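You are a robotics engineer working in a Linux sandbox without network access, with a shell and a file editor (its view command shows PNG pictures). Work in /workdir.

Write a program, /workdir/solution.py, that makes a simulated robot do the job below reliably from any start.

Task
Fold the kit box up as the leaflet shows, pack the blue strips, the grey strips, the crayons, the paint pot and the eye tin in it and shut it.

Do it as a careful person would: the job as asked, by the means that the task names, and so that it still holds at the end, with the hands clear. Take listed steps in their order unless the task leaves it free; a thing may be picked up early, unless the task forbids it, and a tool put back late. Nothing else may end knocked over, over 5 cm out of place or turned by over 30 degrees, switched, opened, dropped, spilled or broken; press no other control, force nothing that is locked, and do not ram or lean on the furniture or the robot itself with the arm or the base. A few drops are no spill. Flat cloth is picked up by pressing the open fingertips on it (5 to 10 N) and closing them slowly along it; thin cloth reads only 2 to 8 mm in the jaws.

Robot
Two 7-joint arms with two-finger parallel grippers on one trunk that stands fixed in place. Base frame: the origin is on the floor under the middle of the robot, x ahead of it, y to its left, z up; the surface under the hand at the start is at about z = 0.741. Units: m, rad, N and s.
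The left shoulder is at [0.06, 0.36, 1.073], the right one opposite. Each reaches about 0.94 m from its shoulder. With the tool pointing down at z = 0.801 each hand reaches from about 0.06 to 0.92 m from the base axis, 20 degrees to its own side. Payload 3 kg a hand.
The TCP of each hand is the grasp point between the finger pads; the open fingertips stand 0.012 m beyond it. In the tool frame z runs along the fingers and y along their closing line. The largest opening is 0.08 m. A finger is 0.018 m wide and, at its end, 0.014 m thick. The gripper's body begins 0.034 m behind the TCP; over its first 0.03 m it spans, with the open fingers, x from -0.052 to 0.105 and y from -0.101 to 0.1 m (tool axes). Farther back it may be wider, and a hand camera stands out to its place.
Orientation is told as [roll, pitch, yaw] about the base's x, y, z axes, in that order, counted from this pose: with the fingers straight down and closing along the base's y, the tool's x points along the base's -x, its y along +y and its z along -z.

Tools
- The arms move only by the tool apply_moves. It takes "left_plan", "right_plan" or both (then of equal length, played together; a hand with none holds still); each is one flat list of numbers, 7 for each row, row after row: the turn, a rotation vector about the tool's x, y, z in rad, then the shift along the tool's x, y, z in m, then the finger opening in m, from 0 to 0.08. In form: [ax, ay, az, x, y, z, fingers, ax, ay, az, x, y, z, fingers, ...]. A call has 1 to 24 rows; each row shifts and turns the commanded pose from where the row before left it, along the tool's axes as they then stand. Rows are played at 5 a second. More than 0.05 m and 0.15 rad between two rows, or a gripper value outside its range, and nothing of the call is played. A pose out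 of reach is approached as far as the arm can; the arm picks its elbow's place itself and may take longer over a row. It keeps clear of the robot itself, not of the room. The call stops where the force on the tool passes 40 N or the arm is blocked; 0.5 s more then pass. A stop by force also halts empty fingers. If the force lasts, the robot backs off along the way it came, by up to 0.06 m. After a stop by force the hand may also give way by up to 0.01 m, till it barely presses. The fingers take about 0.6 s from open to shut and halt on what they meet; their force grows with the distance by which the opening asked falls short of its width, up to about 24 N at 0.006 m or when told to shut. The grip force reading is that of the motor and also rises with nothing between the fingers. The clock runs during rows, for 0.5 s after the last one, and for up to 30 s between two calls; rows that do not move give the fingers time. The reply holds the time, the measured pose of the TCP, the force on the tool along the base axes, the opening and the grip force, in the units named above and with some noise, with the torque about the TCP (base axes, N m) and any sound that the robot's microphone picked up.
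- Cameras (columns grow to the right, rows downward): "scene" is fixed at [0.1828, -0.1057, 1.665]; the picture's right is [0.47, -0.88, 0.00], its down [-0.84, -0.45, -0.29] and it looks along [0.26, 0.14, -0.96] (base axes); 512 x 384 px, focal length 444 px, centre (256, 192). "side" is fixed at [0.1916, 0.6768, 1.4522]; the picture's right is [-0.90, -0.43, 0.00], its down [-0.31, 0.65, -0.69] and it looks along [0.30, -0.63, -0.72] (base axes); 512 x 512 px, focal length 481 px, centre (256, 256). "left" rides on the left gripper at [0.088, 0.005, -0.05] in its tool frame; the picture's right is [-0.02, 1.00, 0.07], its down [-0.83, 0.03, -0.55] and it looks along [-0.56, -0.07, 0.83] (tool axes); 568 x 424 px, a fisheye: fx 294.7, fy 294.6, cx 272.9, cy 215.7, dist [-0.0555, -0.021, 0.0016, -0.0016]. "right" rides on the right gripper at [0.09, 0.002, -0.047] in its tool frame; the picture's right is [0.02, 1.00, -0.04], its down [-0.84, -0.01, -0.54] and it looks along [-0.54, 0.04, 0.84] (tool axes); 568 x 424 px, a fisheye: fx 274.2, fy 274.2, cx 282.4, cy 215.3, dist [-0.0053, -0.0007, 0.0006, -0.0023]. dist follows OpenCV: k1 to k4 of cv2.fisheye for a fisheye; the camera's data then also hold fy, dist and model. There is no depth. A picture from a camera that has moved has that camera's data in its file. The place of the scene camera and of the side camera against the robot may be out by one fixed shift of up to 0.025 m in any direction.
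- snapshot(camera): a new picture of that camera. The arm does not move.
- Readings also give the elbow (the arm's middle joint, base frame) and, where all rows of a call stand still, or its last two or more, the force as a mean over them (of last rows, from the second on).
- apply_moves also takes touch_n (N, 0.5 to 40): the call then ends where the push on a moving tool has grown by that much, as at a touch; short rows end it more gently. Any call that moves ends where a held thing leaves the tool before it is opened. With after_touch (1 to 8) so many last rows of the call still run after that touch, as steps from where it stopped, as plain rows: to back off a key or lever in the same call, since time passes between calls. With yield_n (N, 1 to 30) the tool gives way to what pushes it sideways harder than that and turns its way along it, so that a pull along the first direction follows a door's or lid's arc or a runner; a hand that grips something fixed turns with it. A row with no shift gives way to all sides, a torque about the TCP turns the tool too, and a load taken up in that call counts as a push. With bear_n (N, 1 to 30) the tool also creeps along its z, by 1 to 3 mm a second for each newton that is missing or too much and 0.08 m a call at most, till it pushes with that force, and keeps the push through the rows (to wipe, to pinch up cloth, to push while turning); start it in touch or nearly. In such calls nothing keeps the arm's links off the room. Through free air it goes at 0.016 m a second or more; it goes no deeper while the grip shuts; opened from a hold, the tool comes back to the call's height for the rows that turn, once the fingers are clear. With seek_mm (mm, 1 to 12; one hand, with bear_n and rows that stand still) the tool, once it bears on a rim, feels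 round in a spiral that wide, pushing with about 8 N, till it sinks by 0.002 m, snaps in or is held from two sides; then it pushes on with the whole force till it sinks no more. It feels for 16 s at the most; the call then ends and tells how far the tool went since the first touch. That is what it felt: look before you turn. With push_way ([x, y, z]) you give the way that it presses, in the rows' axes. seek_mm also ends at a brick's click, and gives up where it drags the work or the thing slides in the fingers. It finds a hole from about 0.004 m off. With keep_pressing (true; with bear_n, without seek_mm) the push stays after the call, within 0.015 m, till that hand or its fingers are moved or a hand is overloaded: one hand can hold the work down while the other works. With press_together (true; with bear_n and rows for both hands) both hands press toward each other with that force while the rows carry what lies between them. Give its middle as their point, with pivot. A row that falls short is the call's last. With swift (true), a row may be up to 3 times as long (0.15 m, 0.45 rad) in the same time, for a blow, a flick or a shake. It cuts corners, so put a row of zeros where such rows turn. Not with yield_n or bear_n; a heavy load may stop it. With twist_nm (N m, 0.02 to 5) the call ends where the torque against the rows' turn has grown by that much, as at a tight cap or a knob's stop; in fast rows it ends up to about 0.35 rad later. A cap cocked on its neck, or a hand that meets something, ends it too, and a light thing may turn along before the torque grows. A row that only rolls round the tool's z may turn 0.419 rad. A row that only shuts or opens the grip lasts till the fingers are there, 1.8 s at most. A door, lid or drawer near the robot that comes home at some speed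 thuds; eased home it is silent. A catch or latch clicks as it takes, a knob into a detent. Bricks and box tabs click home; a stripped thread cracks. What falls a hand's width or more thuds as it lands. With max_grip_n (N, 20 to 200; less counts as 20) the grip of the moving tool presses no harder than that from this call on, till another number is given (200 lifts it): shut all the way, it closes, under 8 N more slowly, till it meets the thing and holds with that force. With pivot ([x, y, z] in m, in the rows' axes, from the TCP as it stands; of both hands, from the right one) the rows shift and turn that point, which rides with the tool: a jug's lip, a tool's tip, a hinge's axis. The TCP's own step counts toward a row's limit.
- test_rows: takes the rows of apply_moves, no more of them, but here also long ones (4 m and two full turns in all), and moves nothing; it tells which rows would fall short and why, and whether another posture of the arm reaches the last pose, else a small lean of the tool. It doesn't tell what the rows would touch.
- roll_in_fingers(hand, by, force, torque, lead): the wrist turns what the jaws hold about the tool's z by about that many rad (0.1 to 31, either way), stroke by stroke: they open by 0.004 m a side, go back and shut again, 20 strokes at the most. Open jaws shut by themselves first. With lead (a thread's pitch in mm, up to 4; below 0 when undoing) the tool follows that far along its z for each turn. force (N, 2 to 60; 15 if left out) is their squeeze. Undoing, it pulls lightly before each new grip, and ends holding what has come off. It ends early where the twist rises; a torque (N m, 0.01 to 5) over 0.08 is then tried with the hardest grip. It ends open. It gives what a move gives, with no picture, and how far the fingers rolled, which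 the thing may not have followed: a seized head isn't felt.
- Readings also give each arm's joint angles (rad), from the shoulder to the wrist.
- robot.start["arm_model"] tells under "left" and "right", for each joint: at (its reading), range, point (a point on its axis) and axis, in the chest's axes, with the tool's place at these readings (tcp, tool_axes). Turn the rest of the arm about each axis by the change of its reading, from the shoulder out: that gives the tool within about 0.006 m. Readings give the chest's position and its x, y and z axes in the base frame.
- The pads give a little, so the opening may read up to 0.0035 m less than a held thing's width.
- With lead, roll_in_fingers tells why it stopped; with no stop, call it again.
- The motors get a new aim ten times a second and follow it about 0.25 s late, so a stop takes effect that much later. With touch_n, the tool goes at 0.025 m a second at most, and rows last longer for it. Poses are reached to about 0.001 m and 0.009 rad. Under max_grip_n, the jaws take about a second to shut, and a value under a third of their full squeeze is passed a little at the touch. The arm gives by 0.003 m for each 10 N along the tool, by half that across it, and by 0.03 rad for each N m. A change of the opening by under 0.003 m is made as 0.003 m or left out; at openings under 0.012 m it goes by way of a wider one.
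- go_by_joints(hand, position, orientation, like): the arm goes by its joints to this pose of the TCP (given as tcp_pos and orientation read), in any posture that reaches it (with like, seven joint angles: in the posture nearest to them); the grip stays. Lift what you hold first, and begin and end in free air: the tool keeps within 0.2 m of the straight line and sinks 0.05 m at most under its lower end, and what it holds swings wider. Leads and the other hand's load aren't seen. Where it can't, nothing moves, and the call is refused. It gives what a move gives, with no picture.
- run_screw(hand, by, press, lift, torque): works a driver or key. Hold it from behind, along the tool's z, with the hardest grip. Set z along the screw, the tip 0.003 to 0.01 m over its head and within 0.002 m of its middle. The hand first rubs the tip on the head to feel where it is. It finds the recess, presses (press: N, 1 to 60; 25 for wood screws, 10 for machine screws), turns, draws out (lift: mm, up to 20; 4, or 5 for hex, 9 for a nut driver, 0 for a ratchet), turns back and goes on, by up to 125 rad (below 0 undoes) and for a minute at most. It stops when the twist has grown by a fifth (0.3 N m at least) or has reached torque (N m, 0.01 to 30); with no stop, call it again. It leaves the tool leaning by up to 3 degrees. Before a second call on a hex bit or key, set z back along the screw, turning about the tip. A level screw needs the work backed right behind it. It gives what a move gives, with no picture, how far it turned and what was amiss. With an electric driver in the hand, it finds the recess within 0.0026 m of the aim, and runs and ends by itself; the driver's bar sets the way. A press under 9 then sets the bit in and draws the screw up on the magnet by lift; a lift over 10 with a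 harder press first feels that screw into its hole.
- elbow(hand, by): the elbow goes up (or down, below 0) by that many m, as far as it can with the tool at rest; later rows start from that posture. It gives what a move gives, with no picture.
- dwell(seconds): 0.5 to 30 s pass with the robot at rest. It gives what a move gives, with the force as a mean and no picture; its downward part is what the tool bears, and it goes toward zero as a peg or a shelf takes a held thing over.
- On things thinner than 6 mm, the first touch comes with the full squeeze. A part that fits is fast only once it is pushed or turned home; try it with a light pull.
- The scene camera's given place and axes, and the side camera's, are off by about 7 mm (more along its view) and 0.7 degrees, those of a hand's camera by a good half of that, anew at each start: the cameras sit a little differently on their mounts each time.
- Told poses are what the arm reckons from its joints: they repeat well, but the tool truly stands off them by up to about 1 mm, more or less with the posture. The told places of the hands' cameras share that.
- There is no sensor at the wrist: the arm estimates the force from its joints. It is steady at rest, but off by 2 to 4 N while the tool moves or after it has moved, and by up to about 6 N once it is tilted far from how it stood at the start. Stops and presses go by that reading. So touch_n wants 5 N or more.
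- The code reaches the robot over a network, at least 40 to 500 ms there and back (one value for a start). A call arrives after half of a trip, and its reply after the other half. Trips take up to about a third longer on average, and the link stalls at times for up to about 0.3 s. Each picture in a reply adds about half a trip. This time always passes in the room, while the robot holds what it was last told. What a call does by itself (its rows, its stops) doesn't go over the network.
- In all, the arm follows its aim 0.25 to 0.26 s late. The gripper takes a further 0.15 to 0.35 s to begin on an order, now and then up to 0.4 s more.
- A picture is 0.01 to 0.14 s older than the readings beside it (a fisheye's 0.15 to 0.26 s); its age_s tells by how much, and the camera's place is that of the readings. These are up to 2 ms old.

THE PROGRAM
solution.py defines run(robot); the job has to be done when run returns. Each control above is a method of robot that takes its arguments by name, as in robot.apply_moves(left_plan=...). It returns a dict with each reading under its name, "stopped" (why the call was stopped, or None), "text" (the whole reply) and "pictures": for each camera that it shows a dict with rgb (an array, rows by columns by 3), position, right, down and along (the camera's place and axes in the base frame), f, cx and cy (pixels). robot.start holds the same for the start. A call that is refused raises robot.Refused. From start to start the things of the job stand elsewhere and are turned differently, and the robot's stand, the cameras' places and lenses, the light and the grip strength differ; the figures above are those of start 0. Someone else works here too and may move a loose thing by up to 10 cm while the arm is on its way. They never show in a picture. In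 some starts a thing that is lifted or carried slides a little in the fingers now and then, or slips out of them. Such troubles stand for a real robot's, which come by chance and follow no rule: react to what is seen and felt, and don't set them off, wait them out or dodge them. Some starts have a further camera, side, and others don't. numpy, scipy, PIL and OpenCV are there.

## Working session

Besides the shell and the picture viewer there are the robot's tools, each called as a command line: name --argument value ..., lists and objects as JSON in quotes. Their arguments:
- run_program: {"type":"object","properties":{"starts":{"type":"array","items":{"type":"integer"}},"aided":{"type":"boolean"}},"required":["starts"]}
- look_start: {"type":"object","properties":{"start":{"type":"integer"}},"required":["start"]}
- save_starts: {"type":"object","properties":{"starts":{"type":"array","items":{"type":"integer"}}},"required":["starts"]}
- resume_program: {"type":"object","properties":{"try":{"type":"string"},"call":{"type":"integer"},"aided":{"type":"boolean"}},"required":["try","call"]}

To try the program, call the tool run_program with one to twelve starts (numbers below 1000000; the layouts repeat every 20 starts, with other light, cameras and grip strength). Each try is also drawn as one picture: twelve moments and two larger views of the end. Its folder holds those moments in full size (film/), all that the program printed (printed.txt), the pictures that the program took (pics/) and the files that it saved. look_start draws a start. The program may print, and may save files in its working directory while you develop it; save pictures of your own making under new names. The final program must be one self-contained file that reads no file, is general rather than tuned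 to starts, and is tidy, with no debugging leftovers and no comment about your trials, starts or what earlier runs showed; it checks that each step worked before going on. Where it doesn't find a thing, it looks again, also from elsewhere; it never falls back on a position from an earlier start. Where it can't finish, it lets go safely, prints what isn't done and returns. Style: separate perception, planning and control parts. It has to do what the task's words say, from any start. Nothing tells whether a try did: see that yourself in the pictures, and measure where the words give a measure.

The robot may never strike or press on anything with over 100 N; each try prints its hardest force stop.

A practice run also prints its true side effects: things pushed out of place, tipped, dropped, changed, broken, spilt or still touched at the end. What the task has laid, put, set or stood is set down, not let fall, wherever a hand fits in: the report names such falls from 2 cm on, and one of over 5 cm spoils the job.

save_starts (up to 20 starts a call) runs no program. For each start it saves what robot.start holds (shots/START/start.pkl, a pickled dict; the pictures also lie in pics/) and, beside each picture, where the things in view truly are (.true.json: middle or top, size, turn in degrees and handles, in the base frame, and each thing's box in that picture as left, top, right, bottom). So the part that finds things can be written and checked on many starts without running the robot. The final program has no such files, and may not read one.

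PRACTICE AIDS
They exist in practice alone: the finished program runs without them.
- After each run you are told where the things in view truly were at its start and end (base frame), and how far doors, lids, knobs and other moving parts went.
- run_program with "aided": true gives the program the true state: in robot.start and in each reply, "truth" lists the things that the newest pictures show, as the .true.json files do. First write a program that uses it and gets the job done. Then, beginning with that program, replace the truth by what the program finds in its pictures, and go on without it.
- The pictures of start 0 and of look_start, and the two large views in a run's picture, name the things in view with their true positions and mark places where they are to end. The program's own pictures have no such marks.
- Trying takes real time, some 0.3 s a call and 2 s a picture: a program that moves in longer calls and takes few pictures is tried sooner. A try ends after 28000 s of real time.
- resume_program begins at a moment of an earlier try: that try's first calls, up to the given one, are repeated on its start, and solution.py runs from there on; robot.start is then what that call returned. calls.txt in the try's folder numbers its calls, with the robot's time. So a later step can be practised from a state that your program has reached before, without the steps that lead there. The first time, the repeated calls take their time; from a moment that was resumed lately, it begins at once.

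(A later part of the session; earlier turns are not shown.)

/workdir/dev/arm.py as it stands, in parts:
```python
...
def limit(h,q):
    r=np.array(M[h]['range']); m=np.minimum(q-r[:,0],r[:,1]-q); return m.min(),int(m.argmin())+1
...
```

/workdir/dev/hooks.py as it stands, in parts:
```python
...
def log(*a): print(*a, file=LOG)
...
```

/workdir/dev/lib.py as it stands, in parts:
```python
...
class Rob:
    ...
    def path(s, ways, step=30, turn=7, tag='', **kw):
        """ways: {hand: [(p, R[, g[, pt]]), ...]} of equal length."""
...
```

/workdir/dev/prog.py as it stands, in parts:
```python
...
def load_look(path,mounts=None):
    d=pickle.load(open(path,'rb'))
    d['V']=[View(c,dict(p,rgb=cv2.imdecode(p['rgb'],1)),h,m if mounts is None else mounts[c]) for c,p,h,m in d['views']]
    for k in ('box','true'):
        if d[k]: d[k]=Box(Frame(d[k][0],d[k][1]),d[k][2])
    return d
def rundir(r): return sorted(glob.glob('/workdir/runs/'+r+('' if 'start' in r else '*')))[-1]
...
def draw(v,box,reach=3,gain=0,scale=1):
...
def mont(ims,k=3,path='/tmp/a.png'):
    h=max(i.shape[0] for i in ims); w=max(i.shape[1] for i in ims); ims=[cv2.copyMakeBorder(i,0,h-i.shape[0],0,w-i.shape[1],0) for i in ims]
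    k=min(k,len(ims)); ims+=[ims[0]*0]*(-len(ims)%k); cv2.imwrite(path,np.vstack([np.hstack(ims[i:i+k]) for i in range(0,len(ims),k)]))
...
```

run_program --starts '[3,13,8,16,29,35]' --aided true

```text
start 3: the program ran to its end; ended at 992 s after 433 calls; force stops 2, the hardest at 40 N; side effects: none; picture: runs/069_start3/film.png
truly, at the start (base frame, m): kit box middle [0.448, 0.242, 0.751], turned 37.0 degrees; blue strips middle [0.544, -0.056, 0.766], turned 117.0 degrees; kit box inside top [0.447, 0.243, 0.752], turned 37.0 degrees; grey strips middle [0.585, -0.016, 0.766], turned 112.0 degrees; crayons middle [0.421, -0.088, 0.766], turned 119.0 degrees; paint pot middle [0.469, -0.025, 0.774], turned 151.0 degrees; eye tin middle [0.508, -0.127, 0.769], turned 130.0 degrees; packing board middle [0.514, -0.073, 0.753], turned -69.0 degrees; kit box right side middle [0.533, 0.304, 0.751], turned to -0.0 degrees (shut 90.0, open 0.0); kit box right front ear middle [0.593, 0.222, 0.751], turned to -0.0 degrees (shut 90.0, open 0.0); kit box front wall middle [0.508, 0.161, 0.751], turned to -0.0 degrees (shut 90.0, open 0.0); kit box right back ear middle [0.473, 0.384, 0.751], turned to 0.0 degrees (shut 90.0, open 0.0); kit box back wall middle [0.388, 0.322, 0.751], turned to -0.0 degrees (shut 90.0, open 0.0); kit box wall top middle [0.524, 0.139, 0.751], turned to -0.0 degrees (shut 90.0, open 0.0); box leaflet middle [0.765, 0.255, 0.882], turned -92.0 degrees; kit box inner wall middle [0.54, 0.118, 0.751], turned to 0.0 degrees (shut 90.0, open 0.0)
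truly, at the end (base frame, m): kit box middle [0.433, 0.246, 0.751], turned -14.0 degrees; blue strips middle [0.385, 0.259, 0.762], turned 76.0 degrees; kit box inside top [0.434, 0.248, 0.752], turned -14.0 degrees; grey strips middle [0.584, -0.016, 0.766], turned 112.0 degrees; crayons middle [0.421, -0.088, 0.766], turned 119.0 degrees; paint pot middle [0.469, -0.025, 0.774], turned 151.0 degrees; eye tin middle [0.508, -0.127, 0.769], turned 130.0 degrees; kit box left lid wing middle [0.396, 0.412, 0.848], turned to 92.9 degrees (shut 90.0, open 0.0); kit box lid flap middle [0.483, 0.447, 0.901], turned to 65.4 degrees (shut 90.0, open 0.0); kit box left back ear middle [0.398, 0.331, 0.775], turned to 88.5 degrees (shut 90.0, open 0.0); kit box lid middle [0.473, 0.404, 0.833], turned to 0.2 degrees (shut 90.0, open 0.0); kit box left side middle [0.354, 0.266, 0.774], turned to 89.2 degrees (shut 90.0, open 0.0); kit box back wall middle [0.456, 0.337, 0.767], turned to 43.7 degrees (shut 90.0, open 0.0); kit box right lid wing middle [0.544, 0.375, 0.848], turned to 92.0 degrees (shut 90.0, open 0.0); kit box wall top middle [0.416, 0.175, 0.798], turned to 87.8 degrees (shut 90.0, open 0.0); kit box right back ear middle [0.505, 0.305, 0.775], turned to 88.6 degrees (shut 90.0, open 0.0)
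truly, parts that move: kit box right side turns from 90 (shut) to 0 (open) degrees: -0 at the start, -0 to 145.8 on the way, 89.2 at the end; kit box right front ear turns from 90 (shut) to 0 (open) degrees: -0 at the start, -12.8 to 164.9 on the way, 89.6 at the end; kit box front wall turns from 90 (shut) to 0 (open) degrees: -0 at the start, -0 to 90.6 on the way, 89.4 at the end; kit box right back ear turns from 90 (shut) to 0 (open) degrees: 0 at the start, -27.2 to 164.9 on the way, 88.6 at the end; kit box back wall turns from 90 (shut) to 0 (open) degrees: -0 at the start, -1.4 to 90.5 on the way, 43.7 at the end; kit box wall top turns from 90 (shut) to 0 (open) degrees: -0 at the start, -0.1 to 97.7 on the way, 87.8 at the end; kit box inner wall turns from 90 (shut) to 0 (open) degrees: 0 at the start, 0 to 107.3 on the way, 91.3 at the end; kit box left side turns from 90 (shut) to 0 (open) degrees: 0 at the start, 0 to 145.4 on the way, 89.2 at the end
FAILED pack the blue strips could not pack the blue strips

start 13: the program ran to its end; ended at 1241 s after 539 calls; force stops 0; side effects: none; picture: runs/069_start13/film.png
truly, at the start (base frame, m): kit box middle [0.513, 0.2, 0.746], turned 25.0 degrees; blue strips middle [0.601, -0.058, 0.763], turned 82.0 degrees; kit box inside top [0.512, 0.202, 0.748], turned 25.0 degrees; grey strips middle [0.552, -0.088, 0.763], turned 80.0 degrees; crayons middle [0.415, -0.123, 0.762], turned 84.0 degrees; paint pot middle [0.489, -0.033, 0.769], turned 51.0 degrees; eye tin middle [0.495, -0.118, 0.763], turned 66.0 degrees; kit box right side middle [0.608, 0.245, 0.746], turned to 0.0 degrees (shut 90.0, open 0.0); box leaflet middle [0.763, 0.244, 0.878], turned -80.0 degrees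; kit box right back ear middle [0.566, 0.335, 0.746], turned to 0.0 degrees (shut 90.0, open 0.0); kit box back wall middle [0.47, 0.291, 0.746], turned to -0.0 degrees (shut 90.0, open 0.0); kit box right front ear middle [0.651, 0.152, 0.746], turned to -0.0 degrees (shut 90.0, open 0.0); kit box front wall middle [0.555, 0.109, 0.746], turned to -0.0 degrees (shut 90.0, open 0.0); kit box left side middle [0.418, 0.156, 0.746], turned to 0.0 degrees (shut 90.0, open 0.0); kit box wall top middle [0.567, 0.085, 0.746], turned to -0.0 degrees (shut 90.0, open 0.0); kit box right lid wing middle [0.515, 0.42, 0.746], turned to 0.0 degrees (shut 90.0, open 0.0)
truly, at the end (base frame, m): kit box middle [0.465, 0.211, 0.746], turned 2.0 degrees; blue strips middle [0.601, -0.058, 0.763], turned 82.0 degrees; kit box inside top [0.464, 0.213, 0.748], turned 2.0 degrees; grey strips middle [0.552, -0.088, 0.763], turned 80.0 degrees; crayons middle [0.415, -0.123, 0.762], turned 84.0 degrees; paint pot middle [0.489, -0.033, 0.769], turned 51.0 degrees; eye tin middle [0.495, -0.118, 0.763], turned 66.0 degrees; packing board middle [0.513, -0.099, 0.749], turned -85.0 degrees; kit box lid flap middle [0.458, 0.418, 0.897], turned to 64.0 degrees (shut 90.0, open 0.0); kit box right front ear middle [0.52, 0.14, 0.77], turned to 89.6 degrees (shut 90.0, open 0.0); kit box wall top middle [0.467, 0.138, 0.794], turned to 84.9 degrees (shut 90.0, open 0.0); kit box lid middle [0.459, 0.373, 0.829], turned to 0.3 degrees (shut 90.0, open 0.0); kit box front wall middle [0.467, 0.134, 0.77], turned to 89.4 degrees (shut 90.0, open 0.0); kit box left lid wing middle [0.383, 0.36, 0.844], turned to 92.6 degrees (shut 90.0, open 0.0); kit box inner wall middle [0.467, 0.142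, 0.771], turned to 94.2 degrees (shut 90.0, open 0.0); kit box right lid wing middle [0.535, 0.365, 0.844], turned to 93.4 degrees (shut 90.0, open 0.0)
truly, parts that move: kit box right side turns from 90 (shut) to 0 (open) degrees: 0 at the start, 0 to 145.7 on the way, 89.2 at the end; kit box right back ear turns from 90 (shut) to 0 (open) degrees: 0 at the start, -26.9 to 165.1 on the way, 90 at the end; kit box back wall turns from 90 (shut) to 0 (open) degrees: -0 at the start, -2 to 90.5 on the way, 90.5 at the end; kit box right front ear turns from 90 (shut) to 0 (open) degrees: -0 at the start, -12.5 to 166.6 on the way, 89.6 at the end; kit box front wall turns from 90 (shut) to 0 (open) degrees: -0 at the start, -0 to 90.6 on the way, 89.4 at the end; kit box left side turns from 90 (shut) to 0 (open) degrees: 0 at the start, 0 to 144.9 on the way, 89.2 at the end; kit box wall top turns from 90 (shut) to 0 (open) degrees: -0 at the start, -0 to 97.5 on the way, 84.9 at the end; kit box right lid wing turns from 90 (shut) to 0 (open) degrees: 0 at the start, 0 to 161.9 on the way, 93.4 at the end
FAILED pack the blue strips could not pack the blue strips

start 8: the program ran to its end; ended at 839 s after 336 calls; force stops 2, the hardest at 43 N; side effects: none; picture: runs/069_start8/film.png
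truly, at the start (base frame, m): kit box middle [0.477, 0.191, 0.742], turned 21.0 degrees; blue strips middle [0.613, -0.076, 0.757], turned 99.0 degrees; kit box inside top [0.476, 0.192, 0.744], turned 21.0 degrees; grey strips middle [0.556, -0.108, 0.757], turned 95.0 degrees; crayons middle [0.431, -0.088, 0.757], turned 98.0 degrees; paint pot middle [0.478, -0.015, 0.766], turned -66.0 degrees; eye tin middle [0.502, -0.148, 0.76], turned 137.0 degrees; box leaflet middle [0.79, 0.209, 0.873], turned -98.0 degrees; kit box right side middle [0.575, 0.229, 0.742], turned to 0.0 degrees (shut 90.0, open 0.0); kit box right front ear middle [0.612, 0.134, 0.742], turned to -0.0 degrees (shut 90.0, open 0.0); kit box right back ear middle [0.538, 0.322, 0.742], turned to 0.0 degrees (shut 90.0, open 0.0); kit box front wall middle [0.514, 0.097, 0.742], turned to -0.0 degrees (shut 90.0, open 0.0); kit box wall top middle [0.523, 0.072, 0.742], turned to -0.0 degrees (shut 90.0, open 0.0); kit box back wall middle [0.44, 0.284, 0.742], turned to -0.0 degrees (shut 90.0, open 0.0); kit box inner wall middle [0.533, 0.048, 0.742], turned to 0.0 degrees (shut 90.0, open 0.0); kit box right lid wing middle [0.493, 0.41, 0.742], turned to 0.0 degrees (shut 90.0, open 0.0)
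truly, at the end (base frame, m): kit box middle [0.494, 0.199, 0.742], turned 13.0 degrees; blue strips middle [0.613, -0.076, 0.757], turned 99.0 degrees; kit box inside top [0.493, 0.2, 0.744], turned 13.0 degrees; grey strips middle [0.556, -0.108, 0.757], turned 95.0 degrees; crayons middle [0.431, -0.088, 0.757], turned 98.0 degrees; paint pot middle [0.478, -0.015, 0.766], turned -66.0 degrees; eye tin middle [0.502, -0.148, 0.76], turned 137.0 degrees; kit box lid flap middle [0.428, 0.477, 0.742], turned to 0.5 degrees (shut 90.0, open 0.0); kit box left front ear middle [0.458, 0.115, 0.767], turned to 89.0 degrees (shut 90.0, open 0.0); kit box left side middle [0.413, 0.18, 0.766], turned to 87.2 degrees (shut 90.0, open 0.0); kit box right front ear middle [0.562, 0.139, 0.767], turned to 89.9 degrees (shut 90.0, open 0.0); kit box lid middle [0.449, 0.389, 0.742], turned to -0.0 degrees (shut 90.0, open 0.0); kit box left back ear middle [0.422, 0.259, 0.767], turned to 85.9 degrees (shut 90.0, open 0.0); kit box right side middle [0.574, 0.217, 0.766], turned to 87.8 degrees (shut 90.0, open 0.0); kit box front wall middle [0.517, 0.101, 0.742], turned to -0.0 degrees (shut 90.0, open 0.0); kit box right back ear middle [0.531, 0.284, 0.767], turned to 86.9 degrees (shut 90.0, open 0.0)
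truly, parts that move: kit box right side turns from 90 (shut) to 0 (open) degrees: 0 at the start, 0 to 146.3 on the way, 87.8 at the end; kit box right front ear turns from 90 (shut) to 0 (open) degrees: -0 at the start, -13.3 to 163.9 on the way, 89.9 at the end; kit box right back ear turns from 90 (shut) to 0 (open) degrees: 0 at the start, -27.9 to 162.5 on the way, 86.9 at the end; kit box front wall turns from 90 (shut) to 0 (open) degrees: -0 at the start, -0 to 1 on the way, -0 at the end; kit box wall top turns from 90 (shut) to 0 (open) degrees: -0 at the start, -0 to 0.4 on the way, 0.4 at the end; kit box back wall turns from 90 (shut) to 0 (open) degrees: -0 at the start, -0.7 to -0 on the way, -0 at the end; kit box inner wall turns from 90 (shut) to 0 (open) degrees: 0 at the start, 0 to 0.2 on the way, 0.2 at the end; kit box right lid wing turns from 90 (shut) to 0 (open) degrees: 0 at the start, 0 to 0.1 on the way, 0.1 at the end
FAILED lock the front wall could not lock the front wall

start 16: the program ran to its end; ended at 1553 s after 703 calls; force stops 1, the hardest at 40 N; side effects: none; picture: runs/069_start16/film.png
truly, at the start (base frame, m): kit box middle [0.501, 0.221, 0.736], turned 27.0 degrees; blue strips middle [0.534, -0.116, 0.751], turned 106.0 degrees; kit box inside top [0.5, 0.222, 0.738], turned 27.0 degrees; grey strips middle [0.484, -0.13, 0.751], turned -84.0 degrees; crayons middle [0.355, -0.136, 0.752], turned 90.0 degrees; paint pot middle [0.418, -0.068, 0.759], turned 173.0 degrees; eye tin middle [0.412, -0.158, 0.752], turned -180.0 degrees; box leaflet middle [0.778, 0.164, 0.867], turned -91.0 degrees; kit box right front ear middle [0.64, 0.176, 0.736], turned to -0.0 degrees (shut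 90.0, open 0.0); kit box front wall middle [0.546, 0.131, 0.736], turned to -0.0 degrees (shut 90.0, open 0.0); kit box wall top middle [0.558, 0.107, 0.736], turned to -0.0 degrees (shut 90.0, open 0.0); packing board middle [0.446, -0.131, 0.738], turned -87.0 degrees; kit box right side middle [0.595, 0.268, 0.736], turned to 0.0 degrees (shut 90.0, open 0.0); kit box inner wall middle [0.569, 0.083, 0.736], turned to 0.0 degrees (shut 90.0, open 0.0); kit box left front ear middle [0.453, 0.082, 0.736], turned to -0.0 degrees (shut 90.0, open 0.0); kit box right back ear middle [0.55, 0.357, 0.736], turned to 0.0 degrees (shut 90.0, open 0.0)
truly, at the end (base frame, m): kit box middle [0.462, 0.191, 0.736], turned 0.0 degrees; blue strips middle [0.413, 0.191, 0.746], turned 90.0 degrees; kit box inside top [0.462, 0.193, 0.738], turned 0.0 degrees; grey strips middle [0.466, 0.193, 0.746], turned -90.0 degrees; crayons middle [0.437, 0.172, 0.764], turned -180.0 degrees; paint pot middle [0.509, 0.212, 0.754], turned -117.0 degrees; eye tin middle [0.439, 0.222, 0.765], turned 161.0 degrees; kit box wall top middle [0.462, 0.117, 0.783], turned to 87.1 degrees (shut 90.0, open 0.0); kit box front wall middle [0.462, 0.114, 0.76], turned to 89.4 degrees (shut 90.0, open 0.0); kit box lid flap middle [0.462, 0.126, 0.768], turned to 88.0 degrees (shut 90.0, open 0.0); kit box inner wall middle [0.462, 0.121, 0.76], turned to 92.0 degrees (shut 90.0, open 0.0); kit box left front ear middle [0.41, 0.117, 0.76], turned to 89.6 degrees (shut 90.0, open 0.0); kit box back wall middle [0.462, 0.269, 0.76], turned to 87.2 degrees (shut 90.0, open 0.0); kit box right front ear middle [0.515, 0.118, 0.76], turned to 89.6 degrees (shut 90.0, open 0.0); kit box left back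 ear middle [0.407, 0.264, 0.76], turned to 89.4 degrees (shut 90.0, open 0.0); kit box right back ear middle [0.517, 0.264, 0.76], turned to 89.4 degrees (shut 90.0, open 0.0)
truly, parts that move: kit box right front ear turns from 90 (shut) to 0 (open) degrees: -0 at the start, -13.3 to 163 on the way, 89.6 at the end; kit box front wall turns from 90 (shut) to 0 (open) degrees: -0 at the start, -0 to 90.6 on the way, 89.4 at the end; kit box wall top turns from 90 (shut) to 0 (open) degrees: -0 at the start, -0.1 to 97.5 on the way, 87.1 at the end; kit box right side turns from 90 (shut) to 0 (open) degrees: 0 at the start, 0 to 146.3 on the way, 89.1 at the end; kit box inner wall turns from 90 (shut) to 0 (open) degrees: 0 at the start, 0 to 107.7 on the way, 92 at the end; kit box left front ear turns from 90 (shut) to 0 (open) degrees: -0 at the start, -25.7 to 163.4 on the way, 89.6 at the end; kit box right back ear turns from 90 (shut) to 0 (open) degrees: 0 at the start, -27.9 to 162.2 on the way, 89.4 at the end; kit box back wall turns from 90 (shut) to 0 (open) degrees: -0 at the start, -0.3 to 90.6 on the way, 87.2 at the end

start 29: the program ran to its end; ended at 576 s after 249 calls; force stops 0; side effects: none; picture: runs/069_start29/film.png
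truly, at the start (base frame, m): kit box middle [0.469, 0.206, 0.736], turned 2.0 degrees; blue strips middle [0.585, -0.093, 0.753], turned -117.0 degrees; kit box inside top [0.469, 0.208, 0.738], turned 2.0 degrees; grey strips middle [0.522, -0.122, 0.753], turned 80.0 degrees; crayons middle [0.401, -0.08, 0.752], turned 76.0 degrees; paint pot middle [0.485, -0.036, 0.761], turned 158.0 degrees; eye tin middle [0.454, -0.134, 0.755], turned -14.0 degrees; kit box right side middle [0.574, 0.21, 0.736], turned to 0.0 degrees (shut 90.0, open 0.0); kit box front wall middle [0.473, 0.106, 0.736], turned to -0.0 degrees (shut 90.0, open 0.0); kit box wall top middle [0.474, 0.079, 0.736], turned to -0.0 degrees (shut 90.0, open 0.0); kit box right front ear middle [0.578, 0.108, 0.736], turned to -0.0 degrees (shut 90.0, open 0.0); kit box back wall middle [0.465, 0.306, 0.736], turned to -0.0 degrees (shut 90.0, open 0.0); kit box left side middle [0.364, 0.202, 0.736], turned to 0.0 degrees (shut 90.0, open 0.0); kit box inner wall middle [0.475, 0.052, 0.736], turned to 0.0 degrees (shut 90.0, open 0.0); kit box right back ear middle [0.57, 0.309, 0.736], turned to 0.0 degrees (shut 90.0, open 0.0); box leaflet middle [0.75, 0.218, 0.868], turned -87.0 degrees
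truly, at the end (base frame, m): kit box middle [0.429, 0.224, 0.737], turned -1.0 degrees; blue strips middle [0.585, -0.093, 0.753], turned -117.0 degrees; kit box inside top [0.429, 0.225, 0.738], turned -1.0 degrees; grey strips middle [0.522, -0.122, 0.753], turned 80.0 degrees; crayons middle [0.401, -0.08, 0.752], turned 76.0 degrees; paint pot middle [0.485, -0.036, 0.761], turned 158.0 degrees; eye tin middle [0.454, -0.134, 0.755], turned -14.0 degrees; kit box lid flap middle [0.434, 0.509, 0.737], turned to 0.5 degrees (shut 90.0, open 0.0); kit box right front ear middle [0.483, 0.149, 0.763], turned to 90.2 degrees (shut 90.0, open 0.0); kit box left front ear middle [0.374, 0.15, 0.762], turned to 88.1 degrees (shut 90.0, open 0.0); kit box lid middle [0.433, 0.419, 0.736], turned to 0.0 degrees (shut 90.0, open 0.0); kit box front wall middle [0.427, 0.123, 0.737], turned to 0.0 degrees (shut 90.0, open 0.0); kit box left side middle [0.346, 0.225, 0.76], turned to 86.8 degrees (shut 90.0, open 0.0); kit box right side middle [0.513, 0.222, 0.76], turned to 82.8 degrees (shut 90.0, open 0.0); kit box right lid wing middle [0.528, 0.42, 0.737], turned to 0.1 degrees (shut 90.0, open 0.0); kit box wall top middle [0.427, 0.096, 0.737], turned to -0.1 degrees (shut 90.0, open 0.0)
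truly, parts that move: kit box right side turns from 90 (shut) to 0 (open) degrees: 0 at the start, 0 to 145.5 on the way, 82.8 at the end; kit box front wall turns from 90 (shut) to 0 (open) degrees: -0 at the start, -0 to 0.6 on the way, 0 at the end; kit box wall top turns from 90 (shut) to 0 (open) degrees: -0 at the start, -0.1 to -0 on the way, -0.1 at the end; kit box right front ear turns from 90 (shut) to 0 (open) degrees: -0 at the start, -12.4 to 162.6 on the way, 90.2 at the end; kit box back wall turns from 90 (shut) to 0 (open) degrees: -0 at the start, -0.7 to -0 on the way, -0 at the end; kit box left side turns from 90 (shut) to 0 (open) degrees: 0 at the start, 0 to 144.7 on the way, 86.8 at the end; kit box inner wall turns from 90 (shut) to 0 (open) degrees: 0 at the start, 0 to 0.1 on the way, 0 at the end; kit box right back ear turns from 90 (shut) to 0 (open) degrees: 0 at the start, -26.4 to 163.7 on the way, 95.7 at the end
FAILED fold the ears in could not fold the ears in

start 35: the program ran to its end; ended at 1020 s after 412 calls; force stops 0; side effects: none; picture: runs/069_start35/film.png
truly, at the start (base frame, m): kit box middle [0.577, 0.155, 0.738], turned 14.0 degrees; blue strips middle [0.602, -0.141, 0.754], turned -99.0 degrees; kit box inside top [0.576, 0.157, 0.74], turned 14.0 degrees; grey strips middle [0.666, -0.134, 0.754], turned -80.0 degrees; crayons middle [0.482, -0.14, 0.753], turned 93.0 degrees; paint pot middle [0.54, -0.11, 0.761], turned 63.0 degrees; eye tin middle [0.545, -0.176, 0.755], turned 141.0 degrees; kit box back wall middle [0.553, 0.253, 0.738], turned to -0.0 degrees (shut 90.0, open 0.0); kit box right side middle [0.679, 0.181, 0.738], turned to 0.0 degrees (shut 90.0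, open 0.0); kit box front wall middle [0.601, 0.058, 0.738], turned to -0.0 degrees (shut 90.0, open 0.0); kit box left side middle [0.475, 0.13, 0.738], turned to 0.0 degrees (shut 90.0, open 0.0); kit box wall top middle [0.607, 0.032, 0.738], turned to -0.0 degrees (shut 90.0, open 0.0); kit box right back ear middle [0.655, 0.277, 0.738], turned to 0.0 degrees (shut 90.0, open 0.0); kit box left back ear middle [0.451, 0.227, 0.738], turned to 0.0 degrees (shut 90.0, open 0.0); kit box right front ear middle [0.703, 0.081, 0.738], turned to -0.0 degrees (shut 90.0, open 0.0); kit box left front ear middle [0.5, 0.031, 0.738], turned to -0.0 degrees (shut 90.0, open 0.0)
truly, at the end (base frame, m): kit box middle [0.514, 0.142, 0.738], turned 3.0 degrees; blue strips middle [0.602, -0.141, 0.754], turned -99.0 degrees; kit box inside top [0.514, 0.144, 0.74], turned 3.0 degrees; grey strips middle [0.666, -0.134, 0.754], turned -80.0 degrees; crayons middle [0.482, -0.14, 0.753], turned 93.0 degrees; paint pot middle [0.54, -0.11, 0.761], turned 63.0 degrees; eye tin middle [0.545, -0.176, 0.755], turned 141.0 degrees; kit box wall top middle [0.519, 0.069, 0.785], turned to 88.0 degrees (shut 90.0, open 0.0); kit box inner wall middle [0.519, 0.073, 0.762], turned to 91.1 degrees (shut 90.0, open 0.0); kit box front wall middle [0.519, 0.065, 0.762], turned to 89.4 degrees (shut 90.0, open 0.0); kit box left front ear middle [0.466, 0.066, 0.762], turned to 89.6 degrees (shut 90.0, open 0.0); kit box right front ear middle [0.571, 0.072, 0.762], turned to 89.6 degrees (shut 90.0, open 0.0); kit box lid flap middle [0.498, 0.416, 0.756], turned to 66.1 degrees (shut 90.0, open 0.0); kit box left side middle [0.433, 0.137, 0.762], turned to 89.2 degrees (shut 90.0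, open 0.0); kit box right side middle [0.596, 0.147, 0.762], turned to 89.2 degrees (shut 90.0, open 0.0); kit box left back ear middle [0.455, 0.213, 0.762], turned to 88.1 degrees (shut 90.0, open 0.0)
truly, parts that move: kit box back wall turns from 90 (shut) to 0 (open) degrees: -0 at the start, -0.8 to 0.9 on the way, -0 at the end; kit box right side turns from 90 (shut) to 0 (open) degrees: 0 at the start, 0 to 144.9 on the way, 89.2 at the end; kit box front wall turns from 90 (shut) to 0 (open) degrees: -0 at the start, -0 to 90.6 on the way, 89.4 at the end; kit box left side turns from 90 (shut) to 0 (open) degrees: 0 at the start, 0 to 144.8 on the way, 89.2 at the end; kit box wall top turns from 90 (shut) to 0 (open) degrees: -0 at the start, -0 to 97.8 on the way, 88 at the end; kit box right back ear turns from 90 (shut) to 0 (open) degrees: 0 at the start, -24.6 to 165.8 on the way, 88.2 at the end; kit box left back ear turns from 90 (shut) to 0 (open) degrees: 0 at the start, -11 to 162.4 on the way, 88.1 at the end; kit box right front ear turns from 90 (shut) to 0 (open) degrees: -0 at the start, -11.3 to 162.6 on the way, 89.6 at the end
FAILED raise the back wall could not raise the back wall
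```

```bash
cd /workdir
./lg 069 "SAY|== [4-9]|== 1[0-9]|GOAL|STOP|REFUSED" | sed 's/the force on the tool passed its limit/LIMIT/; s/(the readings.*//' | cut -c1-130 | uniq -c | cut -c6-
```

```text
 1 069_start13
 1   GOAL [435.  205.  745.4] -4 edge 292 -0.04
 1 == 4 lock the front wall call 193 t=485.4
 1 == 5 crease the lid's flaps call 239 t=585.0
 1   GOAL [415.  170.  745.4] 2 edge 292 -0.04
 1   SAY crease the lid's flaps: the box does not follow the hands
 1 == 6 raise the back wall call 479 t=1087.6
 1   GOAL [455.  210.  745.4] 2 edge 292 -0.04
 1 == 7 pack the blue strips call 503 t=1162.1
 4   SAY pack the blue strips: something is in the hand's way
 1 069_start16
 1   GOAL [450.  185.  735.1] 0 edge 264 0.02
 1 == 4 lock the front wall call 194 t=484.0
 1 #225 push<fold_front | r[42.4,-64.8,36.3] F[0,0,1] g27.4 | H[-1,0,2] | IW=33 | STOP LIMIT at 40 N
 1   SAY lock the front wall: stopped in row 3 (left hand): LIMIT at 40 N 
 1 #247 push<fold_front | r[48.0,-62.2,46.6] F[0,-2,1] g39.1 | H[-2,3,23] | FW=84 IW=64 WT=48 | STOP the held thing left the tool
 1 == 5 crease the lid's flaps call 263 t=628.1
 1   GOAL [440.  155.  735.1] 0 edge 264 0.02
 1   SAY crease the lid's flaps: the box does not follow the hands
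 1 == 6 raise the back wall call 504 t=1129.4
 1   GOAL [455.  190.  735.1] 0 edge 264 0.02
 1 == 7 pack the blue strips call 528 t=1204.3
 1 == 8 pack the grey strips call 560 t=1277.9
 1 == 9 pack the crayons call 588 t=1325.5
 1 == 10 pack the paint pot call 616 t=1373.3
 1 == 11 pack the eye tin call 644 t=1420.9
 1 == 12 shut the lid call 672 t=1468.6
 1 069_start29
 1   GOAL [430.  220.  735.4] -2 edge 284 0.01
 1 069_start3
 1   GOAL [450.  230.  750.2] 4 edge 284 -0.11
 1 #36 drag_blank<bring_box | l[79.2,165.1,2.8] F[-1,0,0] g19.5 | r[-40.9,-73.4,3.2] F[0,-1,1] g43.9 | box[-3, 0, -1] y-6 | STOP LIMI
 1 #46 drag_blank<bring_box | l[85.6,163.5,2.9] F[-1,0,0] g19.8 | r[-40.4,-72.1,3.2] F[1,0,1] g43.9 | box[-3, -1, -1] y-9 | STOP LIMI
 1 == 4 lock the front wall call 211 t=509.8
 1 == 5 crease the lid's flaps call 257 t=606.8
 1   GOAL [430.  165.  750.2] 2 edge 284 -0.11
 1 == 6 raise the back wall call 365 t=839.9
 1   GOAL [435.  245.  750.2] -14 edge 284 -0.11
 1 == 7 pack the blue strips call 389 t=912.4
 1 REFUSED go_by_joints swing<locate it found no way there; nothing moved
 1   SAY pack the blue strips: a hand did not get to where it was sent
 1 REFUSED go_by_joints swing<locate it found no way there; nothing moved
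 1   SAY pack the blue strips: a hand did not get to where it was sent
 1 REFUSED go_by_joints swing<locate it found no way there; nothing moved
 1   SAY pack the blue strips: a hand did not get to where it was sent
 1 069_start35
 1   GOAL [510.  175.  737.2] 0 edge 364 -0.1
 1 == 4 lock the front wall call 192 t=515.0
 1 == 5 crease the lid's flaps call 240 t=630.0
 1   GOAL [495.  140.  737.2] 2 edge 364 -0.1
 1   SAY crease the lid's flaps: the box is not to be seen
 1 == 6 raise the back wall call 380 t=956.7
 1   GOAL [485.  180.  737.2] 2 edge 364 -0.1
 4   SAY raise the back wall: the box is not to be seen
 1 069_start8
 1   GOAL [470.  225.  740.8] 8 edge 296 -0.03
 1 == 4 lock the front wall call 180 t=444.7
 1 #202 press<raise_front | r[-0.6,-187.7,1.0] F[1,1,1] g61.9 | H[0,0,0] | box[1, 4, 0] y0 | STOP LIMIT at 40 N
 1   SAY lock the front wall: the tabs have not clicked home
 1 #261 press<latch | r[42.4,-68.4,5.5] F[0,0,-1] g3.1 | STOP the held thing left the tool
 1   SAY lock the front wall: the tabs have not clicked home
 1 #301 press<latch | r[41.2,-69.0,5.4] F[-1,0,0] g3.1 | STOP the held thing left the tool
 1 #303 press<latch | r[42.6,-69.2,5.6] F[-1,0,-1] g3.1 | box[2, 1, 0] y1 | STOP the held thing left the tool
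 1 #310 press<latch | r[46.1,-67.6,5.3] F[-1,-1,3] g12.2 | STOP LIMIT at 43 N
 1   SAY lock the front wall: the tabs have not clicked home
 1   SAY lock the front wall: the box is not to be seen
```

```bash
cd /workdir && cat > lr <<'E'
#!/bin/bash
# lr RUN FROM TO [pattern]: log lines of calls FROM..TO
awk -v a=$2 -v b=$3 '{ if (match($0,/#[0-9]+/)) n=substr($0,RSTART+1,RLENGTH-1)+0; if (n>=a && n<=b) print }' $(ls -d /workdir/runs/$1)/log.txt | grep -E "${4:-.}" | grep -vE "swing<take|take_places<" | sed 's/the force on the tool passed its limit/LIMIT/; s/(the readings.*//' | cut -c1-175
E
chmod +x lr; echo S13; ./lr 069_start13 239 285; ./lr 069_start13 496 514; echo S35; ./lr 069_start35 380 392; echo S3; ./lr 069_start3 405 426;  echo S8; ./lr 069_start8 190 210
```

```text
S13
  FIT#239 [440.2 210.9 745.4] y-2.4 n285 0.75 err[-0.2  0.1  0.1] 0.4 
  FIT#239 [440.3 210.9 745.4] y-2.4 n292 0.75 err[-0.3  0.1  0.1] 0.4 FW=87~1.0(89)
== 5 crease the lid's flaps call 239 t=585.0
  FIT#245 [440.1 210.9 745.4] y-2.3 n309 0.80 err[-0.1  0.1  0.1] 0.3 
  FIT#245 [440.2 210.6 745.4] y-2.3 n333 0.86 err[-0.2  0.4  0.1] 0.3 nw=4~1.0(0) fw=3~0.9(0) t=1~0.4(1)
  GOAL [415.  170.  745.4] 2 edge 292 -0.04
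#249 grip_tray<bring_box | r[0.3,-73.1,59.9] F[0,-2,0] g40.0
  FIT#251 [432.6 214.2 745.4] y-3.6 n59 0.34 err[ 7.6 -2.7  0.1] 1.6 
  FIT#251 [432.4 213.6 745.4] y-2.7 n83 0.47 err[ 7.7 -2.2  0.1] 0.7 
#252 lower<grip_tray | r[0.9,-72.7,20.9] F[-1,3,1] g40.0
#253 grip_tray<bring_box | r[0.7,-72.7,20.8] F[-1,3,1] g9.6 | box[9, 1, 0] y-0
#254 carry_tray<bring_box | r[0.8,-72.7,20.7] F[-1,1,2] g9.6 | box[9, 1, 0] y0
#255 let_go_of_tray<bring_box | r[0.6,-72.6,20.6] F[-1,0,4] g9.6
#256 let_go_of_tray<bring_box | r[-0.0,-73.1,19.3] F[-1,-1,1] g39.6
#257 let_go_of_tray<bring_box | r[0.1,-73.2,79.3] F[1,1,-1] g39.6
  FIT#263 [423.4 171.1 745.4] y1.6 n326 0.85 err[-0.4 -0.1  0.1] 0.4 
  FIT#263 [423.5 171.1 745.4] y1.7 n330 0.86 err[-0.5 -0.1  0.1] 0.3 
#267 grip_tray<bring_box | r[-0.3,-72.5,60.2] F[0,0,1] g39.6
  FIT#269 [416.  173.7 745.4] y0.3 n68 0.39 err[ 6.9 -2.7  0.1] 1.7 
  FIT#269 [415.7 173.4 745.4] y1.3 n86 0.49 err[ 7.3 -2.6  0.1] 0.7 
#270 lower<grip_tray | r[0.1,-72.2,20.2] F[-1,-1,2] g39.6
#271 grip_tray<bring_box | r[0.2,-72.2,20.2] F[-1,0,1] g9.6 | IW=92 | box[8, 1, 0] y-0
#272 carry_tray<bring_box | r[0.2,-72.6,20.1] F[-2,0,0] g9.6 | box[8, 1, 0] y0
#273 let_go_of_tray<bring_box | r[0.2,-72.4,20.1] F[-1,0,0] g9.6
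#274 let_go_of_tray<bring_box | r[-0.1,-72.5,18.9] F[-1,0,1] g39.6 | WT=88
#275 let_go_of_tray<bring_box | r[0.1,-72.9,79.6] F[-1,0,1] g39.6
  FIT#281 [423.  170.9 745.4] y1.6 n306 0.80 err[0.  0.1 0.1] 0.4 
  FIT#281 [422.9 170.9 745.4] y1.5 n306 0.80 err[0.1 0.1 0.1] 0.5 
#285 grip_tray<bring_box | r[-0.5,-72.9,59.4] F[-3,-1,-1] g39.6
#496 let_go_of_tray<raise_back_wall | r[0.5,-72.4,21.2] F[-1,0,5] g9.5 | box[10, 1, -1] y0
#497 let_go_of_tray<raise_back_wall | r[-0.1,-73.2,17.1] F[0,1,2] g39.6
#498 let_go_of_tray<raise_back_wall | r[0.3,-74.0,80.8] F[0,2,0] g39.6
  FIT#503 [464.1 211.  745.4] y2.1 n148 0.80 err[ 0.8 -0.1 -0.9] -0.1 
  FIT#503 [464.3 211.1 745.4] y1.8 n163 0.88 err[ 0.7 -0.1 -0.9] 0.2 BW=43~0.8(90)
== 7 pack the blue strips call 503 t=1162.1
#504 swing<locate | r[-48.5,-299.7,165.0] F[0,2,-1] g79.6
#507 swing<locate | r[41.4,-301.9,165.1] F[0,0,1] g79.6
  THING#509 blue strips 0.98 0.68 0.98 0.80 [ 128.1 -273.9   26.3] y82 tilt0 err[ 0.  -0.7 -0.3] 0 L-1.4
  THING#509 grey strips 0.83 0.97 0.97 0.83 [  78.3 -302.    27.2] y80 tilt0 err[ 0.2 -0.3  0.6] 0 L-2.1
  THING#509 crayons 0.72 0.35 0.31 0.35 [ -59.5 -333.2   26.4] y84 tilt0 err[ 0.5 -0.9  1.8] -0 L-0.6
  THING#509 paint pot 0.90 0.53 0.90 0.65 [  17.4 -245.    40.8] y51 tilt0 err[ 0.5 -0.3  1.2] -0 L-1.1
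  THING#509 eye tin 0.94 0.26 0.94 0.26 [  19.9 -330.6   29.4] y65 tilt0 err[-0.3 -0.7  0.8] -1 L-1.6
#510 make_room<pack | r[116.9,-272.4,66.2] F[2,-2,0] g0.0
#511 lower<make_room | r[117.1,-272.9,41.1] F[0,-1,2] g0.0 | touch
  SAY pack the blue strips: something is in the hand's way
#512 ease_off<back_off | r[75.1,-266.7,120.5] F[0,1,2] g0.0
#513 swing<locate | r[13.5,-210.7,164.8] F[-1,-2,-1] g0.0
S35
  FIT#380 [512.3 140.5 737.2] y2.9 n109 0.27 err[ 1.8  1.5 -0.7] 0.1 
  FIT#380 [512.1 142.4 737.2] y2.9 n173 0.37 err[ 1.9 -0.5 -0.7] 0.1 nw=114~2.0(92) fw=95~0.5(94) t=68~1.2(66)
== 6 raise the back wall call 380 t=956.7
  GOAL [485.  180.  737.2] 2 edge 364 -0.1
#384 grip_tray<raise_back_wall | r[0.3,-72.8,60.6] F[-2,-1,1] g40.0
  FIT#386 [504.  142.1 737.2] y2.5 n40 0.23 err[10.  -0.6 -0.7] 0.5 
  FIT#386 [503.9 142.2 737.2] y3.0 n39 0.22 err[10.  -0.7 -0.7] -0.0 
  SAY raise the back wall: the box is not to be seen
#387 ease_off<back_off | r[0.1,-72.9,60.6] F[-2,-1,1] g80.0
#388 ease_off<back_off | r[0.1,-74.0,151.3] F[0,-1,-1] g80.0
#392 grip_tray<raise_back_wall | r[-0.4,-72.7,61.2] F[1,-1,0] g40.0
S3
#405 carry<pack | r[-33.1,1.0,67.9] F[1,-2,1] g29.4 | blue[-34,1,72,90,0]
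  FIT#407 [434.8 245.7 750.2] y-13.9 n102 0.68 err[-0.8  0.1 -0.7] -0.1 
  FIT#407 [435.4 245.5 750.2] y-14.0 n97 0.66 err[-1.5  0.2 -0.7] -0.0 
  THING#407 blue strips 0.68 
#408 set_down<pack | r[-33.3,2.0,67.5] F[0,-2,1] g29.4
#409 touch<set_down | r[-33.5,1.4,16.1] F[-2,-1,0] g29.4 | blue[-34,1,20,90,0]
#410 touch<set_down | r[-33.1,1.5,7.5] F[-3,-1,1] g29.4 | blue[-34,1,12,90,0] | touch
#411 ease_off<set_down | r[-33.0,1.5,7.5] F[-3,-1,0] g36.4
#412 pack | r[-32.7,2.0,62.5] F[2,-3,0] g36.4
#413 push_aside<pack | r[3.8,1.2,62.2] F[-1,-1,2] g11.4
#414 lower<push_aside | r[3.4,1.4,9.2] F[0,-2,0] g0.0
#415 touch<push_aside | r[-22.8,1.2,9.6] F[-2,-2,-1] g0.0 | blue[-52,1,12,90,0]
#416 push_aside<pack | r[2.9,1.6,61.4] F[-1,0,1] g0.0
  FIT#421 [434.2 246.2 750.2] y-14.1 n129 0.70 err[-1.1 -0.5 -0.7] 0.1 
  FIT#421 [434.9 246.  750.2] y-13.9 n122 0.66 err[-1.9 -0.5 -0.7] -0.1 
  THING#421 blue strips 0.63 
REFUSED go_by_joints swing<locate it found no way there; nothing moved
#422 swing<locate | r[-59.8,49.1,163.7] F[1,0,0] g79.6
#423 swing<locate | r[-59.5,48.6,163.0] F[1,0,2] g79.6
#424 swing<locate | r[-61.1,48.4,163.5] F[1,-1,1] g79.6
  SAY pack the blue strips: a hand did not get to where it was sent
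REFUSED go_by_joints swing<locate it found no way there; nothing moved
#425 swing<locate | r[-62.5,48.0,163.5] F[0,-1,-1] g79.6
#426 swing<locate | r[-62.8,47.9,163.5] F[1,0,-1] g79.6
S8
#190 hold<fold_front | l[-11.1,110.5,61.3] F[0,0,1] g79.9
#191 lower<land | l[-11.3,110.3,7.7] F[0,1,1] g79.9
#192 touch<land | l[-11.8,111.0,2.9] F[0,1,2] g79.9 | touch
#193 press<hold | l[-11.8,110.9,2.7] F[-2,4,21] g79.9
  FIT#195 [473.  222.9 740.8] y8.7 n137 0.66 err[ 0.   0.1 -0.3] 0.3 
  FIT#195 [473.  222.9 740.8] y8.7 n141 0.68 err[-0.   0.1 -0.3] 0.3 
#196 find_rim<raise_front | r[-0.8,-196.1,40.1] F[0,-2,2] g61.9 | H[-2,4,21]
#197 lower<find_rim | r[-0.4,-196.0,8.6] F[0,-1,2] g61.9 | H[-2,4,21]
#198 find_rim<raise_front | r[-0.6,-195.4,2.2] F[0,0,1] g61.9 | H[-2,4,21]
#199 touch<find_rim | r[-0.6,-189.0,1.9] F[1,-2,1] g61.9 | H[-2,5,21] | touch
#200 shift<find_rim | r[-0.8,-189.0,1.9] F[2,-1,0] g61.9 | H[-2,4,21]
#201 touch<find_rim | r[-0.9,-189.3,0.3] F[1,-1,2] g61.9 | H[-2,4,21] | touch
#202 press<raise_front | r[-0.6,-187.7,1.0] F[1,1,1] g61.9 | H[0,0,0] | box[1, 4, 0] y0 | STOP LIMIT at 40 N
#203 find_rim<raise_front | r[0.0,-196.3,40.2] F[1,0,1] g61.9 | H[-1,1,0]
#204 lower<find_rim | r[-0.9,-195.6,8.3] F[3,-1,1] g61.9 | H[-1,1,-1]
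#205 find_rim<raise_front | r[-0.3,-195.4,1.6] F[1,-1,1] g61.9 | H[-1,1,-1]
#206 touch<find_rim | r[-1.2,-179.9,1.5] F[0,-1,0] g61.9 | H[-1,1,-1] | box[2, 9, 0] y-1
#207 raise_front<fold_front | r[5.5,-178.8,40.6] F[0,0,0] g61.9 | H[-1,1,-1]
#208 raise_front<fold_front | r[23.0,-167.6,68.0] F[-1,0,0] g61.9 | H[-1,1,-1]
#209 raise_front<fold_front | r[42.0,-95.0,72.6] F[0,-1,0] g61.9 | H[-1,1,-1]
```

```bash
cd /workdir && grep -o "'202'.*" runs/069_start8/joints.txt | cut -c100-260; ./lr 069_start29 30 250 "FIT|== |sweep" | awk 'NR%2==0' | tail -12; cat > /tmp/t.py <<'E'
import sys; sys.path.insert(0,'/workdir/dev')
from prog import *
ims=[]
for r,n,k in (('069_start13',251,'true'),('069_start35',380,'true'),('069_start3',421,'box'),('069_start29',249,'true')):
    d=load_look(rundir(r)+f'/look{n:03d}.pkl'); ims+=[draw(v,d[k]) for v in d['V']]
mont(ims)
E
python3 /tmp/t.py
```

```text
675, -0.394], 'stopped in row 10 (left hand): the force on the tool passed its limit at 40 N (the readings are from after the stop); the commanded pose is now th
  FIT#48 [427.1 220.6 735.4] y-2.5 n377 0.85 err[-1.1  0.4  0.1] 0.5 
  FIT#57 [427.1 220.9 735.4] y-2.4 n210 0.93 err[-0.1  0.1 -0.9] 0.4 
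  FIT#107 [428.  221.6 735.4] y-1.4 n252 0.64 err[ 0.   0.4 -0.9] 0.4 
== 3 fold the ears in call 107 t=263.4
  FIT#113 [428.1 221.8 735.4] y-1.5 n251 0.67 err[-0.1  0.2 -0.9] 0.5 ns=86~0.4(86) fs=88~0.4(87)
  FIT#138 [427.7 221.4 735.4] y-1.4 n221 0.87 err[0.3 0.6 0.1] 0.4 
  FIT#154 [428.5 224.  735.4] y-1.3 n142 0.79 err[-0.5 -1.  -0.9] 0.3 
  FIT#170 [428.9 223.9 735.4] y-1.3 n134 0.77 err[-0.8 -2.  -0.9] 0.3 
  FIT#183 [428.8 221.9 735.4] y-1.4 n310 0.81 err[-0.8  0.1  0.1] 0.4 ns=87~0.4(87) fs=88~0.4(87)
  FIT#205 [429.1 222.6 735.4] y-1.3 n310 0.78 err[-1.2  0.4  0.1] 0.3 ns=87~0.4(87) fs=84~0.4(83)
  FIT#227 [429.3 222.6 735.4] y-1.3 n310 0.81 err[-0.3  0.4  0.1] 0.3 ns=87~0.4(87) fs=84~0.4(83)
  FIT#249 [429.2 222.9 735.4] y-1.2 n313 0.81 err[-0.2  1.1  0.1] 0.2 ns=87~0.4(87) fs=84~0.4(83)
```

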